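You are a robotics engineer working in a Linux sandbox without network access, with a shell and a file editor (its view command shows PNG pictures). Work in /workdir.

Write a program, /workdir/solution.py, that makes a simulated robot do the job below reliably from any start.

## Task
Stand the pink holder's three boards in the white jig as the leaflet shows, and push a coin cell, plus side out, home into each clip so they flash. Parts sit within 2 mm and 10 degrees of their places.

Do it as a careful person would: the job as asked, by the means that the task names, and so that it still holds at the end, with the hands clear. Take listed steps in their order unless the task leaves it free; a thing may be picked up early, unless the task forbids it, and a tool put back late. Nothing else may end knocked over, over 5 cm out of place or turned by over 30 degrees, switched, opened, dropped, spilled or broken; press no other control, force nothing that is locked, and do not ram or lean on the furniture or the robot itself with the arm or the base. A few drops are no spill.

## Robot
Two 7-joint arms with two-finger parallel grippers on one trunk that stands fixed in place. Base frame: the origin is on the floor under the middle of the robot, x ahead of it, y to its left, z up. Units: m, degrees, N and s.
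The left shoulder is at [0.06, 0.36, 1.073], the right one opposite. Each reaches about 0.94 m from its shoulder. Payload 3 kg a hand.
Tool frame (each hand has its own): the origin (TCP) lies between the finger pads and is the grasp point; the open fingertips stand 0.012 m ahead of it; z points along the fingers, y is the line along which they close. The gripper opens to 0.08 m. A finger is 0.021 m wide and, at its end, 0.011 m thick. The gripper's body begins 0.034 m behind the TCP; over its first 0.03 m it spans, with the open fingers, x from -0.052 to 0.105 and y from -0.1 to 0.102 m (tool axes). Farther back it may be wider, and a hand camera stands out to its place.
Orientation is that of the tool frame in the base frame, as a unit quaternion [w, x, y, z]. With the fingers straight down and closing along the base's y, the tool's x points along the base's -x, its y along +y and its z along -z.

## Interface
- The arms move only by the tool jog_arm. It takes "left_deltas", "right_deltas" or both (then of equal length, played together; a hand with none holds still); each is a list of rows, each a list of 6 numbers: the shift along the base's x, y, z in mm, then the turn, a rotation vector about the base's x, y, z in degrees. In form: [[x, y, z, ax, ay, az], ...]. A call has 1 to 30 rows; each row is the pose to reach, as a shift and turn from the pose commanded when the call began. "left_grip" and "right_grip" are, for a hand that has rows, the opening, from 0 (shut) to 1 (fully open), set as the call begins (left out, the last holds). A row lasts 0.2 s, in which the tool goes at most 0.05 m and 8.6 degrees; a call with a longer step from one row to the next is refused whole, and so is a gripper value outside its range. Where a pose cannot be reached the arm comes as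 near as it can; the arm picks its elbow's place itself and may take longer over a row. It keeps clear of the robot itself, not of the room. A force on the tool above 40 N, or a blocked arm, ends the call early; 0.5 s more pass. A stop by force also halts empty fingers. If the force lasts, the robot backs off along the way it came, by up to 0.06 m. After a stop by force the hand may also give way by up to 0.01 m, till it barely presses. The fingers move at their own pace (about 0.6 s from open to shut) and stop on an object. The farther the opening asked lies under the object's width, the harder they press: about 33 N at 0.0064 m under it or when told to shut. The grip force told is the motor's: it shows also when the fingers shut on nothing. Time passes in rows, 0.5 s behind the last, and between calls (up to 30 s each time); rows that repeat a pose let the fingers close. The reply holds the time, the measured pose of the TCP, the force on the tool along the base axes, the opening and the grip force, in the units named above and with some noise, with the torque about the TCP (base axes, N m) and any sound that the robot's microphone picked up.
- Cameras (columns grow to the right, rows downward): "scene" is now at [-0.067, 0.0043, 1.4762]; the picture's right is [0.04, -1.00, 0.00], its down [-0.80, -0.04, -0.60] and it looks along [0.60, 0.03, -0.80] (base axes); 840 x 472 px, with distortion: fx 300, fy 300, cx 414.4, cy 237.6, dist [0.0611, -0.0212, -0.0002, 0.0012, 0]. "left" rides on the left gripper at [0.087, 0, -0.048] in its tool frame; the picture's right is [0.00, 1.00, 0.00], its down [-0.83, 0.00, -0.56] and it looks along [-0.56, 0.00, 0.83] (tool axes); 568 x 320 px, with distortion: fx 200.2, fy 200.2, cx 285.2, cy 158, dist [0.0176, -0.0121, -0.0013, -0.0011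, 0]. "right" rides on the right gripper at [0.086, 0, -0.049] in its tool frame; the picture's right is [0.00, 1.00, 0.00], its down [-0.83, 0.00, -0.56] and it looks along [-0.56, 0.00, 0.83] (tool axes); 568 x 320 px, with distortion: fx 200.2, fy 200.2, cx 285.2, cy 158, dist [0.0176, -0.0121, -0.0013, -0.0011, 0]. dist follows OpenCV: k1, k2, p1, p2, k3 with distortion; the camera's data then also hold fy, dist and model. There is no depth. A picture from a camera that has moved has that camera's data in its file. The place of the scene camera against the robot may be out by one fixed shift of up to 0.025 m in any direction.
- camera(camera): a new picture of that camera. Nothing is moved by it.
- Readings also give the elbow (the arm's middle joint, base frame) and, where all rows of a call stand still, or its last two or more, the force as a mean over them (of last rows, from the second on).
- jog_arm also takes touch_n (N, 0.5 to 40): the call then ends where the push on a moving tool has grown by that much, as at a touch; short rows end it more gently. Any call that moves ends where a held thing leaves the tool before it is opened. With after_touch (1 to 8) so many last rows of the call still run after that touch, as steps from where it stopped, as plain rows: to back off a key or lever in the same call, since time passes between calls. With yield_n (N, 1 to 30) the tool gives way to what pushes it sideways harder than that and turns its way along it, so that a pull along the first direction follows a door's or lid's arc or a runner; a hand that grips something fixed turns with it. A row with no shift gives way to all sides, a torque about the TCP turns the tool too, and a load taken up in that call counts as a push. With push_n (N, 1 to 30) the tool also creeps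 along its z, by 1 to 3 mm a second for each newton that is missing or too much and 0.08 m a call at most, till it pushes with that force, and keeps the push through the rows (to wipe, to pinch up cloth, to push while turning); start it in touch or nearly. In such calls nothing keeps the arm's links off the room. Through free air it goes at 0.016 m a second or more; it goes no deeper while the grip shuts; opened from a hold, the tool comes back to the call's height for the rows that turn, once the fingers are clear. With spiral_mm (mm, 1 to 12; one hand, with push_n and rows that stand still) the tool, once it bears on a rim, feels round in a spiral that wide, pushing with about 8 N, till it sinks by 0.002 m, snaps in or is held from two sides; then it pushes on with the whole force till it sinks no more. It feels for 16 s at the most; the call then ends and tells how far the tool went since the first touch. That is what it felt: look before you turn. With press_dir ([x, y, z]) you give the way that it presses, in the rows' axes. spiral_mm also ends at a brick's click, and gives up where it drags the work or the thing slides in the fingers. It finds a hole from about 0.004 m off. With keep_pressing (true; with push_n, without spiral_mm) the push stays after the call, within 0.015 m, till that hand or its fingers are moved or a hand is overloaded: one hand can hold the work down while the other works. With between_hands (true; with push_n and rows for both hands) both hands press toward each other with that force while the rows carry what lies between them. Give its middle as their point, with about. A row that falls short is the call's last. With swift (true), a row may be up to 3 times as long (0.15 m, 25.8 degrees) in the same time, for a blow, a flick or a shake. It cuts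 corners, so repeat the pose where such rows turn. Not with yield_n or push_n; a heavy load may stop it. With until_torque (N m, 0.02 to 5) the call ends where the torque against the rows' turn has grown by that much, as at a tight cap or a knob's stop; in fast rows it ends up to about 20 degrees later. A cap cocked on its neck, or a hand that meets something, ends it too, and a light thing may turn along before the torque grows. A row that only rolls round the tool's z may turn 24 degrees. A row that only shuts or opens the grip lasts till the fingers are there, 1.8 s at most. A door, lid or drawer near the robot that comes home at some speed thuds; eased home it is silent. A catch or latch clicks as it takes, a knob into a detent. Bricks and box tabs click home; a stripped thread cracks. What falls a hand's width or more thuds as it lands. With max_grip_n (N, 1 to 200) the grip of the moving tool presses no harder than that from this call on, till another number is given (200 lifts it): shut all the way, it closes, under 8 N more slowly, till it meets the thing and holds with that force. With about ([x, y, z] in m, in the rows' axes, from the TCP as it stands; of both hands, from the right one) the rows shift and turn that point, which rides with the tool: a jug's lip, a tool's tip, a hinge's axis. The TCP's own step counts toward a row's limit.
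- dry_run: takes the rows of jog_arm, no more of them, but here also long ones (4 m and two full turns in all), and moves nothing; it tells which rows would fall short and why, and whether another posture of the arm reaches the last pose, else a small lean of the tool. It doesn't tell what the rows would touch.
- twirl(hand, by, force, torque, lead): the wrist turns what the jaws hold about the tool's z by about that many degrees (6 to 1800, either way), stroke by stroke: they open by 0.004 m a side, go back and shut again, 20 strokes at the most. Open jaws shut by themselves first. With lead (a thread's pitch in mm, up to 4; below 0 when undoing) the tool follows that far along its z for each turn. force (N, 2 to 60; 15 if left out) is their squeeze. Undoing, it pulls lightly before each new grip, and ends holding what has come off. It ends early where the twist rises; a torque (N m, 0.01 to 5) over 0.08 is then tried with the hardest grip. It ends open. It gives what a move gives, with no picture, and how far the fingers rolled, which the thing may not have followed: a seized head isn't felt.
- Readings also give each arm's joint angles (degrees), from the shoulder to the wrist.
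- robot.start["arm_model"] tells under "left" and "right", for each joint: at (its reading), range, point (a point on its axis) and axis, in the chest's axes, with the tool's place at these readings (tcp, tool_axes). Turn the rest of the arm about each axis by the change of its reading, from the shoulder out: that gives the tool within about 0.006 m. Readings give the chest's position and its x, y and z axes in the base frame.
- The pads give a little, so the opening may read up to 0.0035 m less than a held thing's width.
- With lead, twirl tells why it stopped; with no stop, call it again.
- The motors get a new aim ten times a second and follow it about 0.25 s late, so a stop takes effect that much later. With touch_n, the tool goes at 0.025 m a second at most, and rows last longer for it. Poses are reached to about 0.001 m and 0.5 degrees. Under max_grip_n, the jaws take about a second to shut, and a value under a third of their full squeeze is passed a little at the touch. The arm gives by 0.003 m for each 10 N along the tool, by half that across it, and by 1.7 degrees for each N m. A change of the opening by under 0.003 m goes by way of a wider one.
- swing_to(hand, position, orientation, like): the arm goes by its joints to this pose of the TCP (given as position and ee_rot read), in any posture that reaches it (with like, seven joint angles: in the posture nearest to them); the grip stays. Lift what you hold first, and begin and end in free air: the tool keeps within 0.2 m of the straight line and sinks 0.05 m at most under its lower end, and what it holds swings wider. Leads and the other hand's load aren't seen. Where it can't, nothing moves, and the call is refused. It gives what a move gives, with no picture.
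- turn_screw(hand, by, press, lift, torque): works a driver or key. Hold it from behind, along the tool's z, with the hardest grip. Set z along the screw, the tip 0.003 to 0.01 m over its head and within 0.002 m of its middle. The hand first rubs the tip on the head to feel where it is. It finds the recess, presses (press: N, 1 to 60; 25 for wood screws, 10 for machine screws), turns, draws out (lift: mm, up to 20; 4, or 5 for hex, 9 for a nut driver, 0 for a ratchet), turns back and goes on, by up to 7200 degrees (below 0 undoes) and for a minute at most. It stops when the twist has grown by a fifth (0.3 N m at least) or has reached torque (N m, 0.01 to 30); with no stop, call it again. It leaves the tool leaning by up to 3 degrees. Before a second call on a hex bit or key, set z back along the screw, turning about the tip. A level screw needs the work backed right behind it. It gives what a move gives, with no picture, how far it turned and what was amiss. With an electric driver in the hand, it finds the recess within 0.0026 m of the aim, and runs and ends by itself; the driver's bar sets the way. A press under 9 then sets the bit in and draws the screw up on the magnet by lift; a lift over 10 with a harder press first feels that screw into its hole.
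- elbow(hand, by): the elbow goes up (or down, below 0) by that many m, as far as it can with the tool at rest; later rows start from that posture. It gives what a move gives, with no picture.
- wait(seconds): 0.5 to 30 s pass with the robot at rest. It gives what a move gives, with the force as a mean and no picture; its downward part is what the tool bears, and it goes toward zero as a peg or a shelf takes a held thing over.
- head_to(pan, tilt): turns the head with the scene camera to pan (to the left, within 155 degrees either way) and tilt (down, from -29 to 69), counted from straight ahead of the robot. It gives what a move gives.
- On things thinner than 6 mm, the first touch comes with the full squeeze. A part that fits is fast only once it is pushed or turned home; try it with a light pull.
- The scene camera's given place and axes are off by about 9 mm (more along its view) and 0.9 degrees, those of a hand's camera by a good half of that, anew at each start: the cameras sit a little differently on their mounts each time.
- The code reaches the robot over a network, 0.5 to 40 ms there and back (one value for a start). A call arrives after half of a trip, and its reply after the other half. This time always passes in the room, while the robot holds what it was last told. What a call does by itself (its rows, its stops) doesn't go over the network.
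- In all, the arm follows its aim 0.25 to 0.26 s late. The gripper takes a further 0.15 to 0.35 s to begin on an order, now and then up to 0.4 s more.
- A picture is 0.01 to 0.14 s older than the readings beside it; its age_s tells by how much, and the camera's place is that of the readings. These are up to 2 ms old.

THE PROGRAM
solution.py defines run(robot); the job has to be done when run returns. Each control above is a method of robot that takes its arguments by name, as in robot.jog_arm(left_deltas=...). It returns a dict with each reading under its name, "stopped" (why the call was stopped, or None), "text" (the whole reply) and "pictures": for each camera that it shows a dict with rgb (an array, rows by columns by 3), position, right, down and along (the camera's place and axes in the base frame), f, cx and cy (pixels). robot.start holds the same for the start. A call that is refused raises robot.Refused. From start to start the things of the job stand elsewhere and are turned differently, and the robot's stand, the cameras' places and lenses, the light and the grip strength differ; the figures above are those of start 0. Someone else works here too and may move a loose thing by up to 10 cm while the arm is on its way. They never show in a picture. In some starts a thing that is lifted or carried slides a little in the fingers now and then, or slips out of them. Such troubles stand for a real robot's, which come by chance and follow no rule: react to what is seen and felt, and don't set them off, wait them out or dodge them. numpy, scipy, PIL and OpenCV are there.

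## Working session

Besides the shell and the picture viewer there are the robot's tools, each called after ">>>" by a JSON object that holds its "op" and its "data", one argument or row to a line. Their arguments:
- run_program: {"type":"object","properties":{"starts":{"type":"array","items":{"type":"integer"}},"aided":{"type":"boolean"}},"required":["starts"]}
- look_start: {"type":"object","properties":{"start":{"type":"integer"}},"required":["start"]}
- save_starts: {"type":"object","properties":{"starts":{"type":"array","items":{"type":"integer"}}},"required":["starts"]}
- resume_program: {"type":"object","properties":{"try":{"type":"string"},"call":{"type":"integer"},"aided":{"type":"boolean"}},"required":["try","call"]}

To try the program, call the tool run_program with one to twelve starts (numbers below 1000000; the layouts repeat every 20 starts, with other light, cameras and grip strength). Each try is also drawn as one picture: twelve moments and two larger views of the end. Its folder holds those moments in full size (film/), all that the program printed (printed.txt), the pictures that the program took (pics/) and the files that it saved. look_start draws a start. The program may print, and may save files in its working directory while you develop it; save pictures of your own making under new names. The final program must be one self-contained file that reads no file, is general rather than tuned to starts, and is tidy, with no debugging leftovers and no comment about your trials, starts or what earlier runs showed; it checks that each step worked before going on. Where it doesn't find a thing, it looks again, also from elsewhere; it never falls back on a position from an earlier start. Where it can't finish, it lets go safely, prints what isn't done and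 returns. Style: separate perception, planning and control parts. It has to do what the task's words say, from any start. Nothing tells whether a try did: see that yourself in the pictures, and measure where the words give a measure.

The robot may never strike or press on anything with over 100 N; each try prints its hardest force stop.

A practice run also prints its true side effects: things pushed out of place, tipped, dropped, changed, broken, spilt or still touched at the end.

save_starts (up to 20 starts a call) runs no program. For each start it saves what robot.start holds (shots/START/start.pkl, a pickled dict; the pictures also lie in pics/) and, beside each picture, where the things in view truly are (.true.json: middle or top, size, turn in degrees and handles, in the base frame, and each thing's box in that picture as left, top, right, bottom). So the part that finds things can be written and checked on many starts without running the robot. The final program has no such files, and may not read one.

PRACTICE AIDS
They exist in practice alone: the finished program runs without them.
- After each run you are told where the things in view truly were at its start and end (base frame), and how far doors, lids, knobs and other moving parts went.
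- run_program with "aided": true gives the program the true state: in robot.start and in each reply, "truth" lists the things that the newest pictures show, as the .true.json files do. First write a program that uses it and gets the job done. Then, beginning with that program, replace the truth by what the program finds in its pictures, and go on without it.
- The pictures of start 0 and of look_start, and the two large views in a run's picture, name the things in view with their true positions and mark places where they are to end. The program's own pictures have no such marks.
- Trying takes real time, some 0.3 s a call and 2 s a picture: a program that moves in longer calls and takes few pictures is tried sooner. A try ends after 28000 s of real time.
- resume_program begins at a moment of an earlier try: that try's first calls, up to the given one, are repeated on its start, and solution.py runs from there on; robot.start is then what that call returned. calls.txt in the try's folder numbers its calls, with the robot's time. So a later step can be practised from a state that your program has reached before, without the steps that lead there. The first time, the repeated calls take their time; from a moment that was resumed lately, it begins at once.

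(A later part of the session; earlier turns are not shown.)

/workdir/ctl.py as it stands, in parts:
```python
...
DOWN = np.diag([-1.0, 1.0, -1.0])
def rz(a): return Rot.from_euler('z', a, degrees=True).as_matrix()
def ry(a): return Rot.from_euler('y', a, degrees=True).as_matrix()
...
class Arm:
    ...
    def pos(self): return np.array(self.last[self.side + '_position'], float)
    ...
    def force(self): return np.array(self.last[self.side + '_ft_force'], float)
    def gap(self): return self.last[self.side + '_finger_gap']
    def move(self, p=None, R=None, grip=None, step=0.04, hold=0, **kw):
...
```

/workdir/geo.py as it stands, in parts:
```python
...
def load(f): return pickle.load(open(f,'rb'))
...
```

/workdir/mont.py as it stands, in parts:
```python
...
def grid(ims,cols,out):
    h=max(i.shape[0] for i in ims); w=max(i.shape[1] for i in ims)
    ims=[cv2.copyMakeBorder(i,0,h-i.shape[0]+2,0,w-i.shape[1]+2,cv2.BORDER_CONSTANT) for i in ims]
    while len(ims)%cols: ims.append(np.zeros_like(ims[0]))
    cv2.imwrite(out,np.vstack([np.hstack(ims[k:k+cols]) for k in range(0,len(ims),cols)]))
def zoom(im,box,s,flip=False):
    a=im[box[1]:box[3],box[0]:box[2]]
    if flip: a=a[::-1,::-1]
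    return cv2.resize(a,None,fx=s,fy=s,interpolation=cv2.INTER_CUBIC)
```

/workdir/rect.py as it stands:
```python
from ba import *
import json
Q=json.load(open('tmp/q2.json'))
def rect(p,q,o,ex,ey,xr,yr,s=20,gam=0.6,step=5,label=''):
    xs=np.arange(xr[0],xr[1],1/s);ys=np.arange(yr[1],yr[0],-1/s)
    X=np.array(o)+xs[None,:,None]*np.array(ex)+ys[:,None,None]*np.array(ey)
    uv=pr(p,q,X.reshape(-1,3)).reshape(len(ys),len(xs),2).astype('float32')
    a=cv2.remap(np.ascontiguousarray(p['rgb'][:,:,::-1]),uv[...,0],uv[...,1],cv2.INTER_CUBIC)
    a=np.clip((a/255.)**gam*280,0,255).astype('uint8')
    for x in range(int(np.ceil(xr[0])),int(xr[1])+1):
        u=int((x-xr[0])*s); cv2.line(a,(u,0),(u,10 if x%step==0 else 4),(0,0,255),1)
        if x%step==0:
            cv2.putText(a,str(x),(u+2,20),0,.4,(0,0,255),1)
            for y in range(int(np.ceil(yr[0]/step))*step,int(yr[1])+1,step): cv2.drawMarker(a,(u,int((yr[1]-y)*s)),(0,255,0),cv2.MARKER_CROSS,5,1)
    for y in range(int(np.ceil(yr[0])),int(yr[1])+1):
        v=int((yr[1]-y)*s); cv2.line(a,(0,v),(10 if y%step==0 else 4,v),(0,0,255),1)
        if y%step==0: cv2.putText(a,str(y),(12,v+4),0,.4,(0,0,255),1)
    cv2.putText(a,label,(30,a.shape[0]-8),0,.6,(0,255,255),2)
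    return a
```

View /workdir/tmp/a.png

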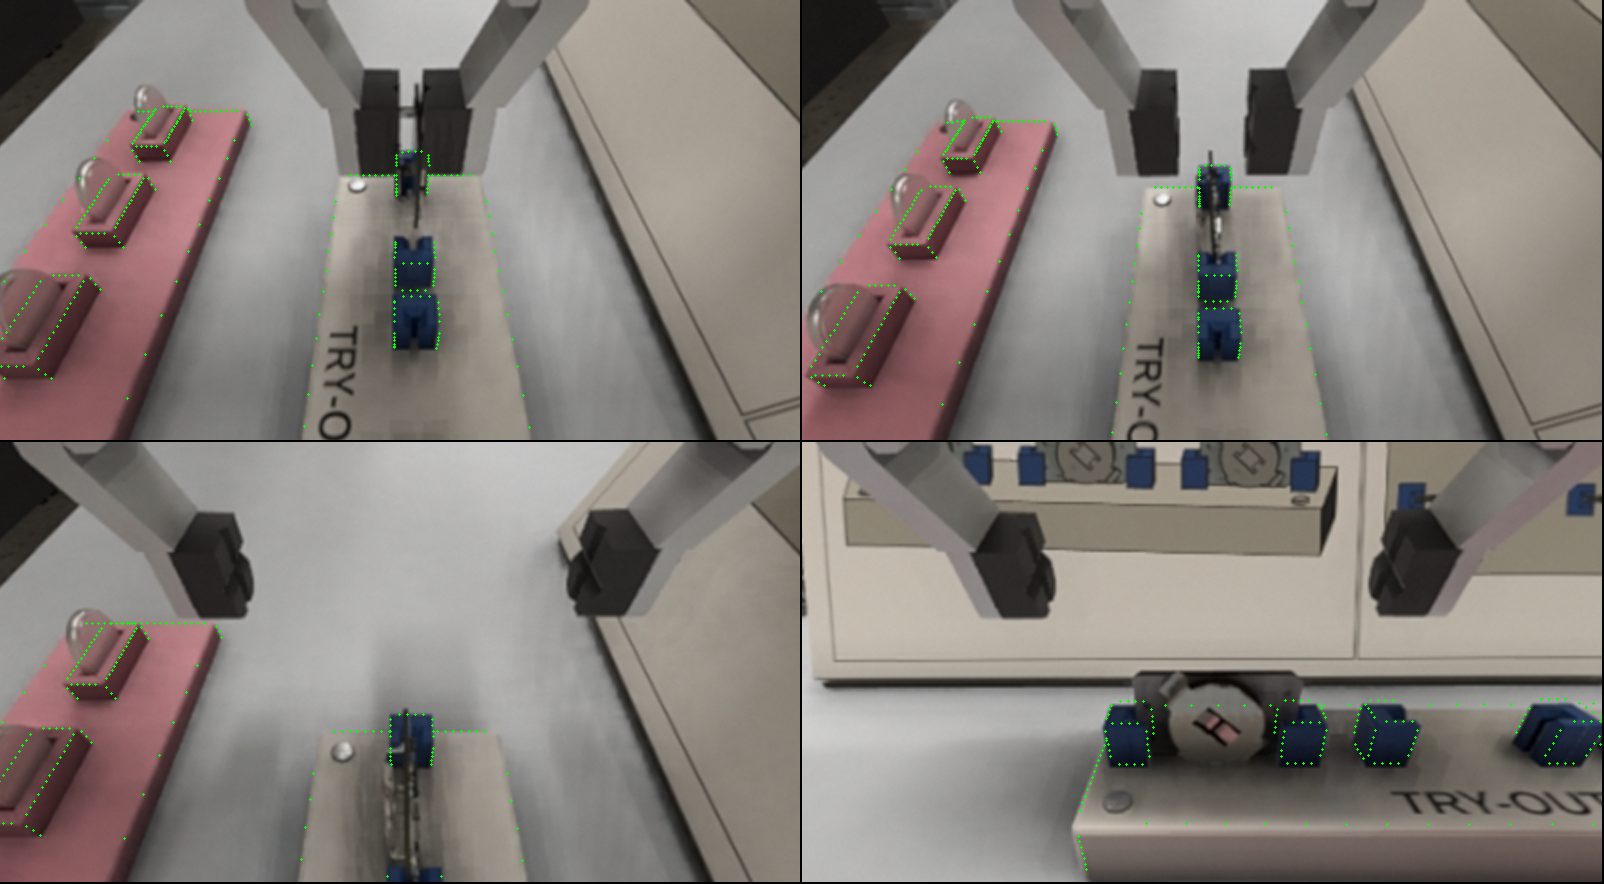

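```bash
cd /workdir; python3 -c "
from rect import *
q=json.load(open('tmp/qr0.json'))
d='runs/004_start0/'
g=load(d+'top.pkl');t=g['tcp']*1000
f=load(d+'front.pkl')
s,c=np.sin(np.radians(5)),np.cos(np.radians(5))
up=np.array([-s,0,c]);n=np.array([-c,0,-s]);o=np.array([505.7,71.2,766])+up*10.5
grid([rect(g,q,t+[40,0,0],[0,-1,0],[0,0,1],(-18,18),(-16,14),s=14,gam=.4,label='pad'),rect(f,q,o+n*4,[0,-1,0],up,(-19,19),(-14,14),s=14,gam=.6,label='clip plane'),
rect(f,q,o+n*.5,[0,-1,0],up,(-19,19),(-14,14),s=14,gam=.6,label='pcb plane'),
cv2.resize(np.clip((g['rgb'][195:275,355:445,::-1]/255.)**.4*300,0,255).astype('uint8')[::-1,::-1],None,fx=5,fy=5,interpolation=cv2.INTER_CUBIC),
cv2.resize(np.clip((load('runs/002_start0/leaf4.pkl')['rgb'][145:195,195:260,::-1]/255.)**.8*350,0,255).astype('uint8')[::-1,::-1],None,fx=8,fy=8,interpolation=cv2.INTER_CUBIC),
cv2.resize(np.clip((load('runs/002_start0/leaf3.pkl')['rgb'][130:165,245:330,::-1]/255.)**.8*350,0,255).astype('uint8')[::-1,::-1],None,fx=6,fy=6,interpolation=cv2.INTER_CUBIC)],3,'tmp/a.png')
"
```

```text
(no output)
```

View /workdir/tmp/a.png

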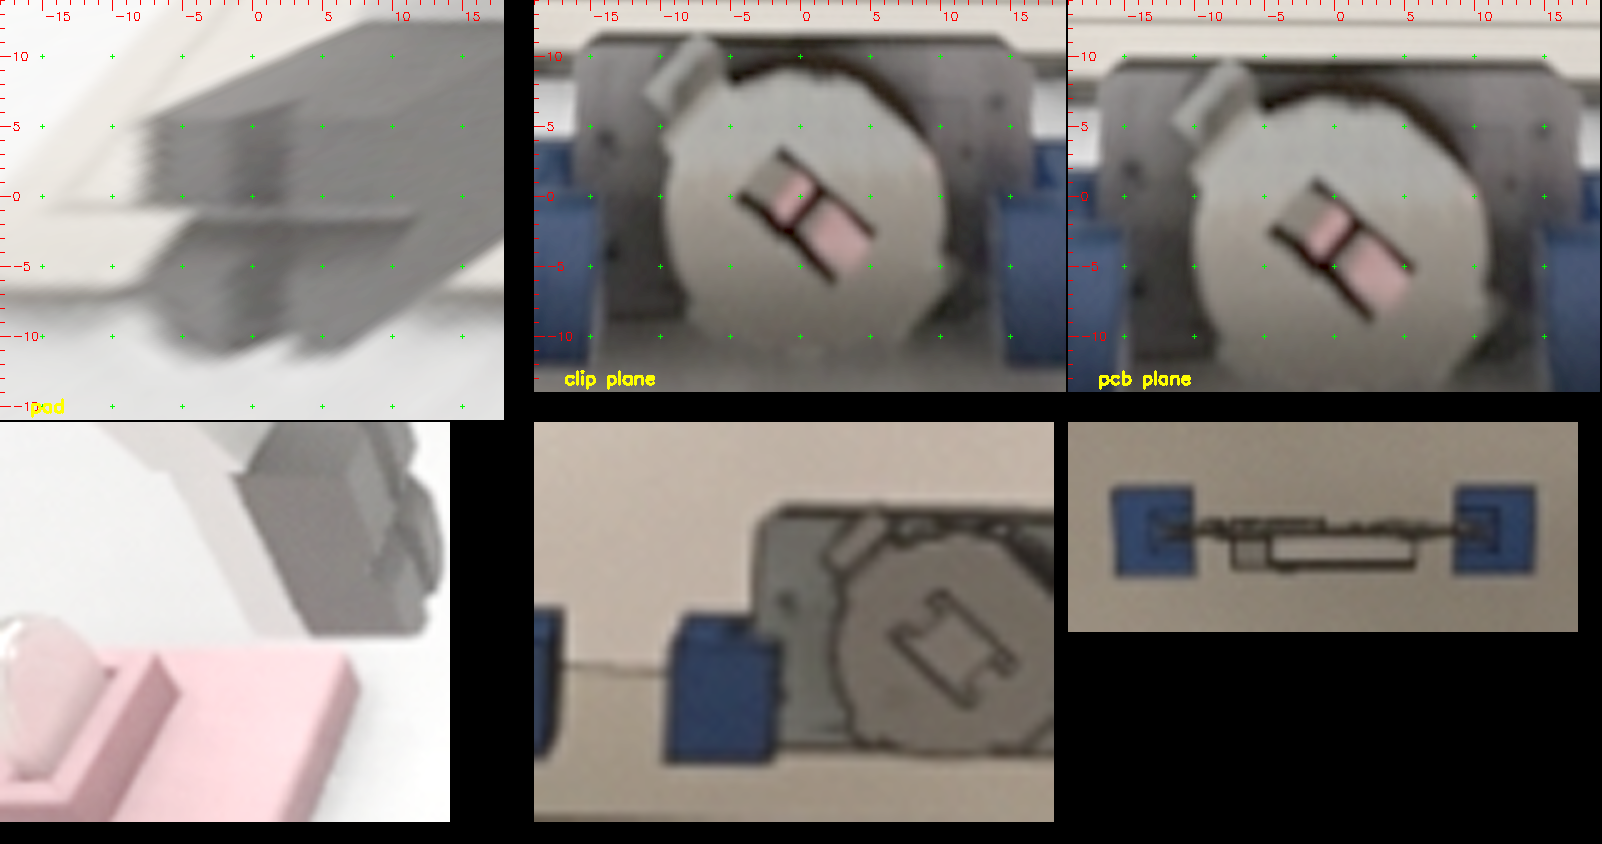

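```bash
cd /workdir; cat > dbg.py <<'EOF'

np.set_printoptions(precision=1, suppress=True, linewidth=200)
def st(A, tag):
    l = A.last
    extra = [x for x in l['text'].split('\n') if not x.startswith(('left', 'right', 'chest', 'head', 'time'))]
    print(tag, 'pos', A.pos() * 1000, 'd', (A.pos() - A.p) * 1000, 'F', np.array(l.get('right_mean force', A.force())), 'gap', A.gap(), l['right_finger_force'], l['stopped'] or '', extra or '')
def tr(A, name=None):
    r = A.robot.camera(camera='right')
    pic = r['pictures']['right']; pic['tcp'] = np.array(r['right_position']); pic['quat'] = r['right_ee_rot']
    if name: pickle.dump(pic, open(name + '.pkl', 'wb'))
    for t in r['truth']:
        if t['name'] in ('flasher board', 'fresh coin cell') and (t['centre'][0] > 0.42 or t['centre'][2] != 0.768): print('    ', t['name'], t['centre'], t['yaw'], t['tilt'], t['foot_top_z'])
EOF
cat ctl.py dbg.py > solution.py; cat >> solution.py <<'EOF'

def run(robot):
    A = Arm(robot, 'right')
    R90 = rz(90) @ DOWN
    A.move([0.41, 0.13, 0.82], R90, grip=0.15)
    A.move([0.41, 0.13, 0.785], step=0.01, hold=2); st(A, 'at cell')
    A.move(grip=0.0, hold=4); st(A, 'grip'); p0 = A.pos()
    A.move([0.41, 0.13, 0.82], step=0.01, hold=1); st(A, 'lift'); tr(A, 'cell0')
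    T = ry(-5); u = np.array([0, -1., 0]); v = T @ [0, 0, 1.]; n = T @ [-1., 0, 0]; R = T @ R90
    C = np.array([504.8, 71.2, 776.3]) + 0.4 * u
    a = np.radians(47); d = u * np.cos(a) + v * np.sin(a); e = -u * np.sin(a) + v * np.cos(a)
    def at(s, off, ee=0.7): return (C + d * s + e * ee + n * (2.05 + off) + v * 17) / 1000
    A.move(at(40, 1.5), R)
    A.move(at(20.5, 1.5), step=0.005, hold=2); st(A, 'pre'); tr(A, 'cell1')
    A.move(at(20.5, -0.5), hold=2); st(A, 'flush'); tr(A, 'cell2')
    for s in [19, 18, 17, 16, 15, 14, 13, 12, 11, 10, 9, 8, 7, 6]:
        A.move(at(s, -0.5), hold=2); st(A, 's%d' % s)
        if np.linalg.norm(A.force()) > 5: break
    tr(A, 'cell3')
    A.move(grip=0.12, hold=4); st(A, 'open'); tr(A, 'cell4')
    A.move(A.p + v * 0.015, step=0.005, hold=1); tr(A, 'cell5')
EOF
```

```text
(no output)
```

>>> {"op": "resume_program", "data": {
  "try": "004_start0",
  "call": 76,
  "aided": true
}}

```text
start 0: the program crashed; ended at 92 s after 5 calls; force stops 0; side effects: try cell1 is still touched; picture: runs/005_start0/film.png
truly, at the start (base frame, m): flasher board middle [0.41, -0.02, 0.768], turned 0.0 degrees; fresh coin cell middle [0.41, 0.13, 0.768], turned -90.0 degrees; flasher board middle [0.41, -0.06, 0.768], turned -180.0 degrees; fresh coin cell middle [0.41, 0.085, 0.768], turned -90.0 degrees; flasher board middle [0.41, -0.1, 0.768], turned 0.0 degrees; fresh coin cell middle [0.41, 0.04, 0.768], turned -90.0 degrees; leaflet middle [0.671, 0.015, 0.883], turned -90.0 degrees; strip of 14 circuit boards middle [0.822, 0.264, 0.753], turned -93.0 degrees; strip of 13 circuit boards middle [0.816, 0.333, 0.777], turned 74.0 degrees; strip of 11 circuit boards middle [0.795, 0.368, 0.774],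 turned 87.0 degrees; strip of 13 circuit boards middle [0.837, 0.304, 0.765], turned -94.0 degrees; strip of 13 circuit boards middle [0.835, 0.293, 0.759], turned 88.0 degrees; strip of 14 circuit boards middle [0.829, 0.34, 0.766], turned -91.0 degrees; strip of 14 circuit boards middle [0.843, 0.3, 0.753], turned -92.0 degrees; strip of 14 circuit boards middle [0.84, 0.335, 0.759], turned 91.0 degrees; strip of 14 circuit boards middle [0.821, 0.369, 0.762], turned 94.0 degrees
truly, at the end (base frame, m): flasher board middle [0.503, 0.071, 0.776], turned -90.0 degrees; fresh coin cell middle [0.411, 0.13, 0.803], turned -89.0 degrees; fresh coin cell middle [0.41, 0.085, 0.768], turned -90.0 degrees; flasher board middle [0.41, -0.1, 0.768], turned 0.0 degrees; fresh coin cell middle [0.41, 0.04, 0.768], turned -90.0 degrees; leaflet middle [0.671, 0.015, 0.883], turned -90.0 degrees; plug charger middle [0.615, 0.585, 0.762], turned 105.0 degrees; strip of 14 circuit boards middle [0.822, 0.264, 0.753], turned -93.0 degrees
at cell pos [411.2 129.5 785.9] d [ 1.2 -0.5  0.9] F [-0.1  0.1 -0.2] gap 0.0113 0.1  
grip pos [410.6 129.6 786. ] d [ 0.6 -0.4  1. ] F [-1.5  0.   0.3] gap 0.002 32.9  
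lift pos [410.9 129.2 820.8] d [ 0.9 -0.8  0.8] F [-0.3 -0.1 -0.1] gap 0.002 32.5  
Traceback (most recent call last):
  File "solution.py", line 67, in run
    A.move([0.41, 0.13, 0.82], step=0.01, hold=1); st(A, 'lift'); tr(A, 'cell0')
                                                                  ~~^^^^^^^^^^^^
  File "solution.py", line 56, in tr
    pic = r['pictures']['right']; pic['tcp'] = np.array(r['right_position']); pic['quat'] = r['right_ee_rot']
                                                        ~^^^^^^^^^^^^^^^^^^
KeyError: 'right_position'
```

```bash
cd /workdir; sed -i "s/pic\['tcp'\] = np.array(r\['right_position'\]); pic\['quat'\] = r\['right_ee_rot'\]/pic['tcp'] = A.pos(); pic['quat'] = A.last['right_ee_rot']/" dbg.py solution.py
python3 - <<'EOF'
s=open('/workdir/solution.py').read()
s=s.replace("    A.move([0.41, 0.13, 0.82], R90, grip=0.15)\n","""    es = []
    for p in ([0.41, 0.13, 0.84], [0.42, 0.12, 0.83], [0.41, 0.13, 0.82], [0.41, 0.13, 0.80]):
        A.move(p, R90, grip=0.15, hold=2); es.append(A.pos() - A.p)
    print(np.array(es) * 1000); A.p = A.p + np.mean(es, 0)
""")
open('/workdir/solution.py','w').write(s)
EOF
```

```text
(no output)
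```

>>> {"op": "resume_program", "data": {
  "try": "004_start0",
  "call": 76,
  "aided": true
}}

```text
start 0: the program ran to its end; ended at 118 s after 31 calls; force stops 0; side effects: none; picture: runs/006_start0/film.png
truly, at the start (base frame, m): flasher board middle [0.41, -0.02, 0.768], turned 0.0 degrees; fresh coin cell middle [0.41, 0.13, 0.768], turned -90.0 degrees; flasher board middle [0.41, -0.06, 0.768], turned -180.0 degrees; fresh coin cell middle [0.41, 0.085, 0.768], turned -90.0 degrees; flasher board middle [0.41, -0.1, 0.768], turned 0.0 degrees; fresh coin cell middle [0.41, 0.04, 0.768], turned -90.0 degrees; leaflet middle [0.671, 0.015, 0.883], turned -90.0 degrees; strip of 14 circuit boards middle [0.822, 0.264, 0.753], turned -93.0 degrees; strip of 13 circuit boards middle [0.816, 0.333, 0.777], turned 74.0 degrees; strip of 11 circuit boards middle [0.795, 0.368, 0.774], turned 87.0 degrees; strip of 13 circuit boards middle [0.837, 0.304, 0.765], turned -94.0 degrees; strip of 13 circuit boards middle [0.835, 0.293, 0.759], turned 88.0 degrees; strip of 14 circuit boards middle [0.829, 0.34, 0.766], turned -91.0 degrees; strip of 14 circuit boards middle [0.843, 0.3, 0.753], turned -92.0 degrees; strip of 14 circuit boards middle [0.84, 0.335, 0.759], turned 91.0 degrees; strip of 14 circuit boards middle [0.821, 0.369, 0.762], turned 94.0 degrees
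truly, at the end (base frame, m): flasher board middle [0.503, 0.071, 0.776], turned -90.0 degrees; fresh coin cell middle [0.501, 0.064, 0.784], turned -91.0 degrees; fresh coin cell middle [0.41, 0.085, 0.768], turned -90.0 degrees; flasher board middle [0.41, -0.1, 0.768], turned 0.0 degrees; fresh coin cell middle [0.41, 0.04, 0.768], turned -90.0 degrees; leaflet middle [0.671, 0.015, 0.883], turned -90.0 degrees; plug charger middle [0.615, 0.585, 0.762], turned 105.0 degrees; strip of 14 circuit boards middle [0.822, 0.264, 0.753], turned -93.0 degrees; parts tray middle [0.86, -0.06, 0.767], turned 87.0 degrees; strip of 13 circuit boards middle [0.835, 0.293, 0.759], turned 88.0 degrees; strip of 13 circuit boards middle [0.816, 0.333, 0.777], turned 74.0 degrees; strip of 13 circuit boards middle [0.837, 0.304, 0.765], turned -94.0 degrees; strip of 14 circuit boards middle [0.843, 0.3, 0.753], turned -92.0 degrees; strip of 11 circuit boards middle [0.795, 0.368, 0.774], turned 87.0 degrees; strip of 14 circuit boards middle [0.829, 0.34, 0.766], turned -91.0 degrees; strip of 14 circuit boards middle [0.84, 0.335, 0.759], turned 91.0 degrees
[[ 0.7 -0.3  0.6]
 [ 1.4 -0.5  0.8]
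 [ 1.3  0.   0.4]
 [ 0.5 -0.3  0.4]]
at cell pos [409.5 130.4 784.6] d [-0.5  0.4 -0.4] F [ 0.3 -0.1  0.2] gap 0.0113 0.1  
grip pos [409.4 130.4 784.6] d [-0.6  0.4 -0.4] F [-0.1 -0.1  0.1] gap 0.002 33.1  
lift pos [409.1 130.  819.7] d [-0.9  0.  -0.3] F [-0.1  0.3  0.3] gap 0.002 33.1  
     flasher board [0.503, 0.071, 0.776] -90.0 94 [0.766, 0.787]
     fresh coin cell [0.409, 0.13, 0.803] -90.0 91 [0.793, 0.812]
pre pos [497.7  57.2 807.6] d [-0.7 -0.1 -0.7] F [-0.2  0.2  0. ] gap 0.002 33.1  
     flasher board [0.503, 0.071, 0.776] -90.0 94 [0.766, 0.787]
     fresh coin cell [0.499, 0.057, 0.791] -90.0 96 [0.781, 0.801]
flush pos [499.8  57.3 808.9] d [-0.6 -0.   0.4] F [-0.  -0.  -0.1] gap 0.002 32.8  
     flasher board [0.503, 0.071, 0.776] -90.0 93 [0.766, 0.787]
     fresh coin cell [0.501, 0.057, 0.792] -90.0 96 [0.782, 0.802]
s19 pos [499.6  58.1 807.8] d [-0.9 -0.3  0.4] F [0.1 0.2 0.1] gap 0.002 32.6  
s18 pos [499.7  58.9 806.6] d [-0.9 -0.1 -0.1] F [-0.   0.2 -0.1] gap 0.002 32.7  
s17 pos [499.7  58.9 806.6] d [-0.9 -0.8  0.6] F [ 0.4 -0.2 -0. ] gap 0.002 33.3  
s16 pos [500.9  60.1 805.8] d [ 0.2 -0.3  0.6] F [-0.1 -0.3  0.3] gap 0.002 32.9  
s15 pos [500.6  61.1 804.4] d [-0.2  0.  -0.1] F [ 0.2  0.  -0.1] gap 0.002 33.3  
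s14 pos [500.7  62.2 804.6] d [-0.1  0.4  0.8] F [-0.6 -0.2 -0.2] gap 0.002 32.9  
s13 pos [500.5  62.  803.5] d [-0.4 -0.4  0.5] F [-0.3  0.1  0.2] gap 0.002 32.6  
s12 pos [500.6  63.1 802.5] d [-0.4 -0.   0.2] F [ 0.2 -0.1  0. ] gap 0.002 33.4  
s11 pos [500.4  64.1 801.6] d [-0.6  0.3  0. ] F [ 0.2 -0.1  0. ] gap 0.002 33.2  
s10 pos [500.4  64.1 801.7] d [-0.7 -0.4  0.8] F [ 0.2 -0.   0.6] gap 0.002 33.1  
s9 pos [500.4  64.7 801. ] d [-0.8 -0.5  0.9] F [-0.2 -1.9  1.6] gap 0.002 32.8  
s8 pos [500.7  64.9 800.9] d [-0.5 -1.   1.5] F [-1.9 -3.5  3.1] gap 0.002 32.7  
s7 pos [501.2  64.9 800.8] d [-0.1 -1.6  2.1] F [-2.9 -4.5  5.7] gap 0.002 32.8  
     flasher board [0.504, 0.072, 0.776] -90.0 93 [0.765, 0.786]
     fresh coin cell [0.502, 0.065, 0.784] -90.0 93 [0.774, 0.794]
open pos [501.   64.6 801.1] d [-0.3 -1.9  2.4] F [ 0.1 -0.1  0.1] gap 0.01 0.0  
     flasher board [0.503, 0.071, 0.776] -90.0 95 [0.766, 0.787]
     fresh coin cell [0.501, 0.064, 0.784] -91.0 97 [0.774, 0.794]
     flasher board [0.503, 0.071, 0.776] -90.0 95 [0.766, 0.787]
     fresh coin cell [0.501, 0.064, 0.784] -91.0 97 [0.774, 0.794]
```

```bash
cd /workdir; python3 -c "
from rect import *
d='runs/006_start0/'
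def Z(n):
    p=load(d+n+'.pkl'); a=zoom(p['rgb'][:,:,::-1],(240,170,320,280),4,True); a=np.clip((a/255.)**0.7*290,0,255).astype('uint8'); cv2.putText(a,n,(5,20),0,0.7,(0,255,255),2); return a
grid([Z('cell%d'%i) for i in (0,1,3,4,5)],5,'tmp/a.png')
"
```

```text
(no output)
```

View /workdir/tmp/a.png

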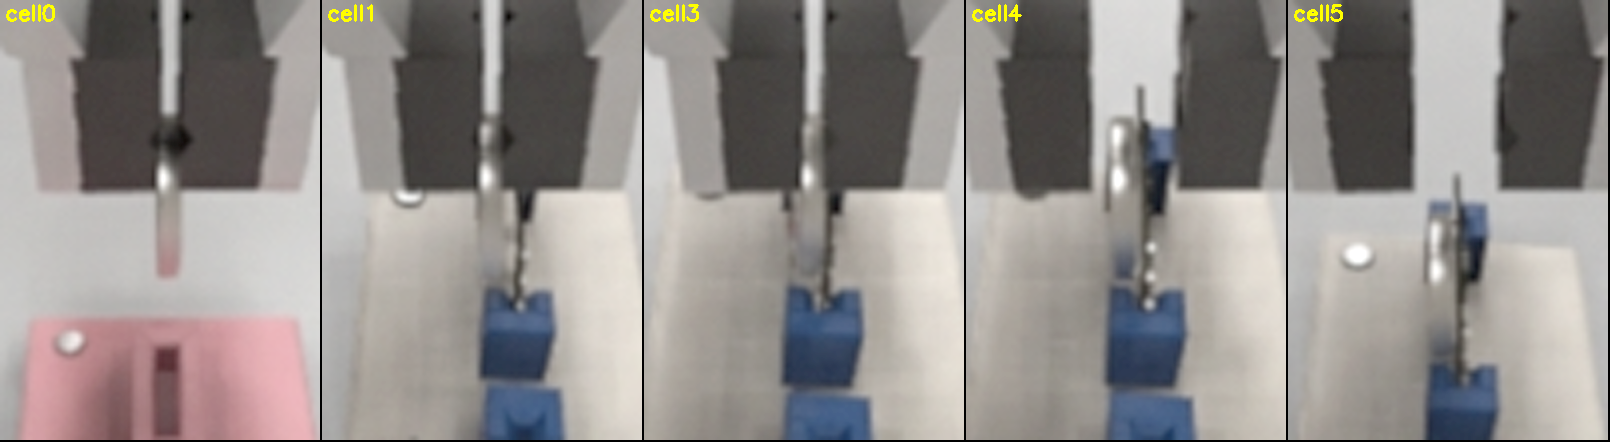

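```bash
cd /workdir; tail -8 runs/006_start0/calls.txt; cat ctl.py dbg.py > solution.py; cat >> solution.py <<'EOF'

def run(robot):
    A = Arm(robot, 'right')
    R90 = rz(90) @ DOWN
    T = ry(-5); u = np.array([0, -1., 0]); v = T @ [0, 0, 1.]; n = T @ [-1., 0, 0]; R = T @ R90
    C = np.array([504.8, 71.2, 776.3]) + 0.4 * u
    a = np.radians(47); d = u * np.cos(a) + v * np.sin(a); e = -u * np.sin(a) + v * np.cos(a)
    def at(s, off, ee=0.7): return (C + d * s + e * ee + n * (2.05 + off) + v * 17) / 1000
    A.p = at(7, -0.5); A.R = R
    for s in [6, 5, 4, 3, 2, 1]:
        A.move(at(s, -0.5), hold=2); st(A, 's%d' % s)
        if np.linalg.norm(A.force()) > 18 or A.pos()[2] < 0.799: break
    tr(A, 'cell3')
    A.move(at(7, -0.5), hold=2); st(A, 'back')
    A.move(grip=0.12, hold=4); st(A, 'open'); tr(A, 'cell4')
    A.move(A.p + v * 0.015, step=0.005, hold=1); tr(A, 'cell5')
EOF
```

```text
100 111.6 s jog_arm
101 112.7 s jog_arm
102 113.8 s jog_arm
103 113.8 s camera
104 117.0 s jog_arm
105 117.0 s camera
106 118.3 s jog_arm
107 118.3 s camera
```

>>> {"op": "resume_program", "data": {
  "try": "006_start0",
  "call": 102,
  "aided": true
}}

```text
start 0: the program ran to its end; ended at 126 s after 12 calls; force stops 0; side effects: none; picture: runs/007_start0/film.png
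truly, at the start (base frame, m): flasher board middle [0.41, -0.02, 0.768], turned 0.0 degrees; fresh coin cell middle [0.41, 0.13, 0.768], turned -90.0 degrees; flasher board middle [0.41, -0.06, 0.768], turned -180.0 degrees; fresh coin cell middle [0.41, 0.085, 0.768], turned -90.0 degrees; flasher board middle [0.41, -0.1, 0.768], turned 0.0 degrees; fresh coin cell middle [0.41, 0.04, 0.768], turned -90.0 degrees; leaflet middle [0.671, 0.015, 0.883], turned -90.0 degrees; strip of 14 circuit boards middle [0.822, 0.264, 0.753], turned -93.0 degrees; strip of 13 circuit boards middle [0.816, 0.333, 0.777], turned 74.0 degrees; strip of 11 circuit boards middle [0.795, 0.368, 0.774], turned 87.0 degrees; strip of 13 circuit boards middle [0.837, 0.304, 0.765], turned -94.0 degrees; strip of 13 circuit boards middle [0.835, 0.293, 0.759], turned 88.0 degrees; strip of 14 circuit boards middle [0.829, 0.34, 0.766], turned -91.0 degrees; strip of 14 circuit boards middle [0.843, 0.3, 0.753], turned -92.0 degrees; strip of 14 circuit boards middle [0.84, 0.335, 0.759], turned 91.0 degrees; strip of 14 circuit boards middle [0.821, 0.369, 0.762], turned 94.0 degrees
truly, at the end (base frame, m): flasher board middle [0.503, 0.071, 0.776], turned -90.0 degrees; fresh coin cell middle [0.501, 0.065, 0.784], turned -92.0 degrees; fresh coin cell middle [0.41, 0.085, 0.768], turned -90.0 degrees; flasher board middle [0.41, -0.1, 0.768], turned 0.0 degrees; fresh coin cell middle [0.41, 0.04, 0.768], turned -90.0 degrees; leaflet middle [0.671, 0.015, 0.883], turned -90.0 degrees; plug charger middle [0.615, 0.585, 0.762], turned 105.0 degrees; strip of 14 circuit boards middle [0.822, 0.264, 0.753], turned -93.0 degrees; parts tray middle [0.86, -0.06, 0.767], turned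 87.0 degrees; strip of 13 circuit boards middle [0.835, 0.293, 0.759], turned 88.0 degrees; strip of 13 circuit boards middle [0.816, 0.333, 0.777], turned 74.0 degrees; strip of 13 circuit boards middle [0.837, 0.304, 0.765], turned -94.0 degrees; strip of 14 circuit boards middle [0.843, 0.3, 0.753], turned -92.0 degrees; strip of 11 circuit boards middle [0.795, 0.368, 0.774], turned 87.0 degrees; strip of 14 circuit boards middle [0.829, 0.34, 0.766], turned -91.0 degrees; strip of 14 circuit boards middle [0.84, 0.335, 0.759], turned 91.0 degrees
s6 pos [501.   65.4 800.2] d [-0.4 -1.8  2.3] F [-3.1 -6.7  5.7] gap 0.0021 32.8  
s5 pos [501.5  65.4 800.2] d [ 0.1 -2.5  3. ] F [-4.1 -7.5  8.4] gap 0.0021 33.2  
s4 pos [501.5  65.5 800.2] d [ 0.  -3.1  3.7] F [-2.8 -9.4  8.7] gap 0.0021 33.0  
s3 pos [502.1  66.2 800.2] d [ 0.6 -3.1  4.4] F [ -4.7 -12.   11.2] gap 0.0022 32.5  
s2 pos [502.   66.4 800.2] d [ 0.4 -3.5  5.2] F [ -4.2 -11.9  11.4] gap 0.0022 33.4  
s1 pos [502.   67.4 799.9] d [ 0.3 -3.2  5.6] F [ -5.2 -14.1  13.2] gap 0.0022 33.1  
     flasher board [0.504, 0.072, 0.776] -90.0 92 [0.765, 0.786]
     fresh coin cell [0.503, 0.066, 0.784] -90.0 92 [0.774, 0.795]
back pos [501.2  66.6 800.1] d [-0.1  0.1  1.4] F [-1.5 -3.1  3.4] gap 0.0021 33.1  
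open pos [500.8  66.5 800.4] d [-0.5 -0.   1.7] F [ 0.  -0.1  0.2] gap 0.01 0.0  
     flasher board [0.503, 0.071, 0.776] -90.0 95 [0.766, 0.787]
     fresh coin cell [0.501, 0.065, 0.784] -92.0 97 [0.774, 0.794]
     flasher board [0.503, 0.071, 0.776] -90.0 95 [0.766, 0.787]
     fresh coin cell [0.501, 0.065, 0.784] -92.0 97 [0.774, 0.794]
```

```bash
cd /workdir; tail -1 runs/007_start0/calls.txt; cat ctl.py dbg.py > solution.py; cat >> solution.py <<'EOF'

def run(robot):
    A = Arm(robot, 'right')
    R90 = rz(90) @ DOWN
    T = ry(-5); u = np.array([0, -1., 0]); v = T @ [0, 0, 1.]; n = T @ [-1., 0, 0]; R = T @ R90
    C = np.array([504.8, 71.2, 776.3]) + 0.4 * u
    a = np.radians(47); d = u * np.cos(a) + v * np.sin(a); e = -u * np.sin(a) + v * np.cos(a)
    def at(s, off, ee=0.7): return (C + d * s + e * ee + n * (2.05 + off) + v * 17) / 1000
    A.p = at(7, -0.5) + v * 0.015; A.R = R
    def pu(s): return (C + d * (s + 10) + n * 2.05 + u * 9 + v * 12) / 1000
    A.move(pu(16), grip=0.0, hold=4)
    for s in [12, 10, 8, 6, 4, 2, 0, -2, -4, -6, -8]:
        A.move(pu(s), hold=2); st(A, 's%d' % s)
        if np.linalg.norm(A.force()) > 30 or A.pos()[2] < 0.799: break
    tr(A, 'cell3')
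    A.move(pu(20), hold=2); st(A, 'back'); tr(A, 'cell4')
    A.move([0.505, 0.071, 0.83], grip=1.0)
    A.move([0.52, 0.071, 0.83], ry(-20) @ DOWN)
    A.move([0.535, 0.071, 0.808], hold=3); tr(A, 'front')
EOF
```

```text
114 126.1 s camera
```

>>> {"op": "resume_program", "data": {
  "try": "007_start0",
  "call": 114,
  "aided": true
}}

```text
start 0: the program ran to its end; ended at 143 s after 16 calls; force stops 0; side effects: none; picture: runs/008_start0/film.png
truly, at the start (base frame, m): flasher board middle [0.41, -0.02, 0.768], turned 0.0 degrees; fresh coin cell middle [0.41, 0.13, 0.768], turned -90.0 degrees; flasher board middle [0.41, -0.06, 0.768], turned -180.0 degrees; fresh coin cell middle [0.41, 0.085, 0.768], turned -90.0 degrees; flasher board middle [0.41, -0.1, 0.768], turned 0.0 degrees; fresh coin cell middle [0.41, 0.04, 0.768], turned -90.0 degrees; leaflet middle [0.671, 0.015, 0.883], turned -90.0 degrees; strip of 14 circuit boards middle [0.822, 0.264, 0.753], turned -93.0 degrees; strip of 13 circuit boards middle [0.816, 0.333, 0.777], turned 74.0 degrees; strip of 11 circuit boards middle [0.795, 0.368, 0.774], turned 87.0 degrees; strip of 13 circuit boards middle [0.837, 0.304, 0.765], turned -94.0 degrees; strip of 13 circuit boards middle [0.835, 0.293, 0.759], turned 88.0 degrees; strip of 14 circuit boards middle [0.829, 0.34, 0.766], turned -91.0 degrees; strip of 14 circuit boards middle [0.843, 0.3, 0.753], turned -92.0 degrees; strip of 14 circuit boards middle [0.84, 0.335, 0.759], turned 91.0 degrees; strip of 14 circuit boards middle [0.821, 0.369, 0.762], turned 94.0 degrees
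truly, at the end (base frame, m): flasher board middle [0.503, 0.071, 0.776], turned -90.0 degrees; fresh coin cell middle [0.501, 0.065, 0.784], turned -91.0 degrees; fresh coin cell middle [0.41, 0.085, 0.768], turned -90.0 degrees; flasher board middle [0.41, -0.1, 0.768], turned 0.0 degrees; fresh coin cell middle [0.41, 0.04, 0.768], turned -90.0 degrees; leaflet middle [0.671, 0.015, 0.883], turned -90.0 degrees; plug charger middle [0.615, 0.585, 0.762], turned 105.0 degrees; strip of 14 circuit boards middle [0.822, 0.264, 0.753], turned -93.0 degrees; parts tray middle [0.86, -0.06, 0.767], turned 87.0 degrees; strip of 13 circuit boards middle [0.835, 0.293, 0.759], turned 88.0 degrees; strip of 13 circuit boards middle [0.837, 0.304, 0.765], turned -94.0 degrees; strip of 13 circuit boards middle [0.816, 0.333, 0.777], turned 74.0 degrees; strip of 14 circuit boards middle [0.843, 0.3, 0.753], turned -92.0 degrees; strip of 11 circuit boards middle [0.795, 0.368, 0.774], turned 87.0 degrees; strip of 14 circuit boards middle [0.829, 0.34, 0.766], turned -91.0 degrees; strip of 14 circuit boards middle [0.84, 0.335, 0.759], turned 91.0 degrees
s12 pos [500.4  46.4 804.9] d [ 0.1 -0.4  0.8] F [ 0.   0.  -0.1] gap 0.0 25.3  
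s10 pos [500.6  48.  803.3] d [ 0.2 -0.2  0.7] F [ 0.  -0.6  0.3] gap 0.0 25.4  
s8 pos [501.   48.5 803. ] d [ 0.4 -1.   1.8] F [-0.9 -4.8  4.3] gap 0.0 25.9  
s6 pos [501.9  48.8 802.9] d [ 1.2 -2.1  3.2] F [-1.  -6.7  6.8] gap 0.0 25.9  
s4 pos [502.3  49.3 803.1] d [ 1.5 -3.   4.8] F [ -1.5 -11.4   9.9] gap 0.0 25.1  
s2 pos [502.7  49.2 802.9] d [ 1.8 -4.4  6.1] F [ -2.5 -13.5  14.2] gap 0.0 25.6  
s0 pos [503.3  49.4 802.7] d [ 2.2 -5.6  7.3] F [ -3.6 -18.4  17.6] gap 0.0 25.1  
s-2 pos [503.4  49.5 802.7] d [ 2.2 -6.8  8.8] F [ -5.  -21.9  22.2] gap 0.0 25.2  
     flasher board [0.504, 0.072, 0.776] -90.0 89 [0.765, 0.786]
back pos [499.1  41.6 810.1] d [-0.7  0.3  0.2] F [-0.3  0.   0.1] gap 0.0 25.0  
     flasher board [0.503, 0.071, 0.776] -90.0 95 [0.766, 0.787]
     fresh coin cell [0.501, 0.065, 0.784] -91.0 97 [0.774, 0.795]
     flasher board [0.503, 0.071, 0.776] -90.0 95 [0.766, 0.787]
     fresh coin cell [0.501, 0.065, 0.784] -91.0 97 [0.774, 0.795]
```

```bash
cd /workdir; python3 -c "
from rect import *
q=json.load(open('tmp/qr0.json'))
d='runs/008_start0/'
f=load(d+'front.pkl')
s,c=np.sin(np.radians(5)),np.cos(np.radians(5))
up=np.array([-s,0,c]);n=np.array([-c,0,-s]);o=np.array([505.7,71.2,766])+up*10.5
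def Z(n):
    p=load(d+n+'.pkl'); a=zoom(p['rgb'][:,:,::-1],(255,160,305,240),7,True); a=np.clip((a/255.)**0.7*290,0,255).astype('uint8'); cv2.putText(a,n,(5,20),0,0.7,(0,255,255),2); return a
cv2.imwrite('tmp/a.png',np.hstack([rect(f,q,o+n*4,[0,-1,0],up,(-19,22),(-13,22),s=16,gam=.6,label='clip plane')[:560],Z('cell3'),Z('cell4')]))
"
```

```text
(no output)
```

View /workdir/tmp/a.png

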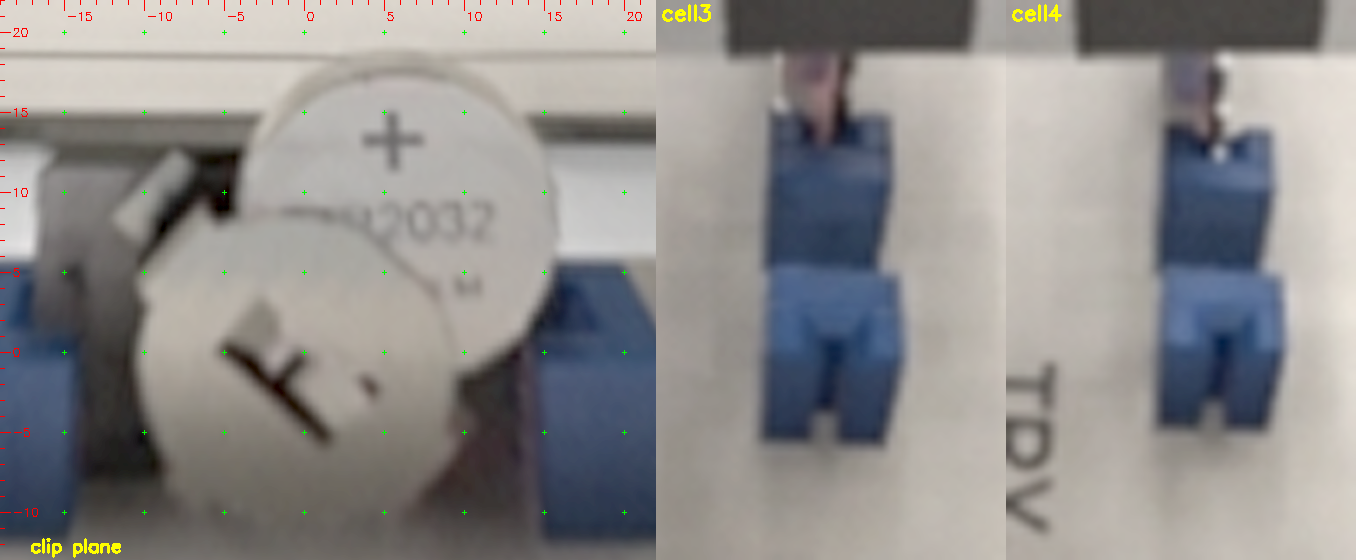

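```bash
cd /workdir; cat ctl.py dbg.py > solution.py; cat >> solution.py <<'EOF'

def run(robot):
    A = Arm(robot, 'right')
    R90 = rz(90) @ DOWN
    T = ry(-5); u = np.array([0, -1., 0]); v = T @ [0, 0, 1.]; n = T @ [-1., 0, 0]; R = T @ R90
    C = np.array([504.8, 71.2, 776.3]) + 0.4 * u
    a = np.radians(47); d = u * np.cos(a) + v * np.sin(a); e = -u * np.sin(a) + v * np.cos(a)
    def at(s, off, ee=0.7): return (C + d * s + e * ee + n * (2.05 + off) + v * 17) / 1000
    A.p = at(12, -0.5); A.R = R
    B = np.array([d, e, n])
    def rep(tag): print(tag, 'sen', B @ ((A.pos() - at(0, 0, 0)) * 1000), 'F', B @ np.array(A.last.get('right_mean force', A.force())))
    for ee, off in [(4, -0.5), (2.5, -0.5), (1, -0.5), (0, -0.5), (-1, -0.5), (-2, -0.5), (-3.5, -0.5), (0, 0.5), (0, -2)]:
        A.move(at(15, off, ee), hold=1); rep('e %.1f off %.1f start' % (ee, off))
        for s in (11, 9.5, 8):
            A.move(at(s, off, ee), step=0.001, hold=2); rep('    s%.1f' % s)
            if np.linalg.norm(A.force()) > 3.5: break
        A.move(at(15, off, ee))
EOF
```

```text
(no output)
```

>>> {"op": "resume_program", "data": {
  "try": "006_start0",
  "call": 97,
  "aided": true
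}}

```text
start 0: the program ran to its end; ended at 154 s after 39 calls; force stops 0; side effects: try cell1 is still touched; picture: runs/009_start0/film.png
truly, at the start (base frame, m): flasher board middle [0.41, -0.02, 0.768], turned 0.0 degrees; fresh coin cell middle [0.41, 0.13, 0.768], turned -90.0 degrees; flasher board middle [0.41, -0.06, 0.768], turned -180.0 degrees; fresh coin cell middle [0.41, 0.085, 0.768], turned -90.0 degrees; flasher board middle [0.41, -0.1, 0.768], turned 0.0 degrees; fresh coin cell middle [0.41, 0.04, 0.768], turned -90.0 degrees; leaflet middle [0.671, 0.015, 0.883], turned -90.0 degrees; strip of 14 circuit boards middle [0.822, 0.264, 0.753], turned -93.0 degrees; strip of 13 circuit boards middle [0.816, 0.333, 0.777], turned 74.0 degrees; strip of 11 circuit boards middle [0.795, 0.368, 0.774], turned 87.0 degrees; strip of 13 circuit boards middle [0.837, 0.304, 0.765], turned -94.0 degrees; strip of 13 circuit boards middle [0.835, 0.293, 0.759], turned 88.0 degrees; strip of 14 circuit boards middle [0.829, 0.34, 0.766], turned -91.0 degrees; strip of 14 circuit boards middle [0.843, 0.3, 0.753], turned -92.0 degrees; strip of 14 circuit boards middle [0.84, 0.335, 0.759], turned 91.0 degrees; strip of 14 circuit boards middle [0.821, 0.369, 0.762], turned 94.0 degrees
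truly, at the end (base frame, m): flasher board middle [0.504, 0.07, 0.778], turned -90.0 degrees; fresh coin cell middle [0.503, 0.061, 0.788], turned -90.0 degrees; fresh coin cell middle [0.41, 0.085, 0.768], turned -90.0 degrees; flasher board middle [0.41, -0.1, 0.768], turned 0.0 degrees; fresh coin cell middle [0.41, 0.04, 0.768], turned -90.0 degrees; leaflet middle [0.671, 0.015, 0.883], turned -90.0 degrees; plug charger middle [0.615, 0.585, 0.762], turned 105.0 degrees; parts tray middle [0.86, -0.06, 0.767], turned 87.0 degrees; strip of 14 circuit boards middle [0.822, 0.264, 0.753], turned -93.0 degrees; strip of 13 circuit boards middle [0.835, 0.293, 0.759], turned 88.0 degrees; strip of 13 circuit boards middle [0.837, 0.304, 0.765], turned -94.0 degrees; strip of 13 circuit boards middle [0.816, 0.333, 0.777], turned 74.0 degrees; strip of 14 circuit boards middle [0.843, 0.3, 0.753], turned -92.0 degrees; strip of 11 circuit boards middle [0.795, 0.368, 0.774], turned 87.0 degrees; strip of 14 circuit boards middle [0.829, 0.34, 0.766], turned -91.0 degrees; strip of 14 circuit boards middle [0.84, 0.335, 0.759], turned 91.0 degrees
e 4.0 off -0.5 start sen [15.2  4.  -0.4] F [ 0.2  0.  -0.4]
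    s11.0 sen [11.1  4.4  0.2] F [ 0.1 -0.1 -0.2]
    s9.5 sen [9.4 4.1 0.2] F [ 1.2 -0.4 -0.1]
    s8.0 sen [ 9.   4.  -0.2] F [ 4.2 -0.6  1.9]
e 2.5 off -0.5 start sen [15.7  2.6 -0.6] F [-0.2 -0.6  0.9]
    s11.0 sen [11.5  2.3 -0.3] F [0.2 0.1 0.2]
    s9.5 sen [10.   2.5 -0. ] F [0.3 0.4 0.1]
    s8.0 sen [9.4 2.6 0. ] F [ 2.8 -0.4  0.2]
e 1.0 off -0.5 start sen [15.8  1.6 -0.4] F [-1.  -0.3 -0.4]
    s11.0 sen [11.5  1.4 -0.1] F [-0.   0.1 -0.1]
    s9.5 sen [ 9.9  1.5 -0. ] F [0.5 0.3 0.1]
    s8.0 sen [ 9.6  1.5 -0.1] F [3.6 1.  1.6]
e 0.0 off -0.5 start sen [15.2  0.5 -0.9] F [-0.3 -0.1  0.3]
    s11.0 sen [11.1 -0.3 -0.2] F [ 0.1  0.  -0.1]
    s9.5 sen [ 9.9 -0.4 -0.3] F [1.6 0.2 2.4]
    s8.0 sen [ 9.4 -0.4 -0.3] F [3.1 0.  1.2]
e -1.0 off -0.5 start sen [15.4 -1.2 -1. ] F [1.3 0.2 1.2]
    s11.0 sen [11.9 -0.8 -0.2] F [1.2 0.6 0. ]
    s9.5 sen [10.1 -0.8 -0.5] F [2.1 1.6 1.6]
    s8.0 sen [ 9.5 -0.8 -0.5] F [4.8 2.  1.6]
e -2.0 off -0.5 start sen [15.5 -2.7 -0.9] F [0.  0.5 0.5]
    s11.0 sen [12.2 -1.2 -0.9] F [3.6 2.  2. ]
e -3.5 off -0.5 start sen [15.3 -3.  -0.7] F [1.7 1.7 0.6]
    s11.0 sen [12.9 -2.  -0.8] F [3.8 2.8 0.7]
e 0.0 off 0.5 start sen [15.3  0.3  0.4] F [-0.8 -0.1 -0.2]
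    s11.0 sen [11.1 -0.5  0.2] F [-0.1  0.3 -0.7]
    s9.5 sen [ 9.8 -0.1  0.1] F [ 0.4  0.7 -0.7]
    s8.0 sen [9.4 0.  0.2] F [2.8 0.2 0. ]
e 0.0 off -2.0 start sen [15.4  0.  -1.1] F [1.1 0.6 3.7]
    s11.0 sen [11.4 -0.3 -1.3] F [2.8 0.8 3.9]
```

```bash
cd /workdir; cat ctl.py dbg.py > solution.py; cat >> solution.py <<'EOF'

def run(robot):
    A = Arm(robot, 'right')
    R90 = rz(90) @ DOWN
    T = ry(-5); u = np.array([0, -1., 0]); v = T @ [0, 0, 1.]; n = T @ [-1., 0, 0]; R = T @ R90
    C = np.array([504.8, 71.2, 776.3]) + 0.4 * u
    a = np.radians(47); d = u * np.cos(a) + v * np.sin(a); e = -u * np.sin(a) + v * np.cos(a)
    def at(s, off, ee=0.7): return (C + d * s + e * ee + n * (2.05 + off) + v * 17) / 1000
    A.p = at(12, -0.5); A.R = R
    B = np.array([d, e, n])
    def rep(tag): print(tag, 'sen', B @ ((A.pos() - at(0, 0, 0)) * 1000), 'F', B @ np.array(A.last.get('right_mean force', A.force())), [x for x in A.last['text'].split('\n') if not x.startswith(('left', 'right', 'chest', 'head', 'time'))] or '')
    for ee, off in [(0, 0.7), (-0.7, 0.7), (0.7, 1.5), (0, 2.5)]:
        A.move(at(12, 0, ee), hold=1); rep('e %.1f off %.1f start' % (ee, off))
        for s in (9.5, 8, 6.5, 5):
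            A.move(at(s, off + (9.5 - s) * 0.2, ee), step=0.001, hold=4); rep('    s%.1f' % s)
        tr(A)
        if B[0] @ (A.pos() - at(0, 0, 0)) * 1000 < 8: break
EOF
```

```text
(no output)
```

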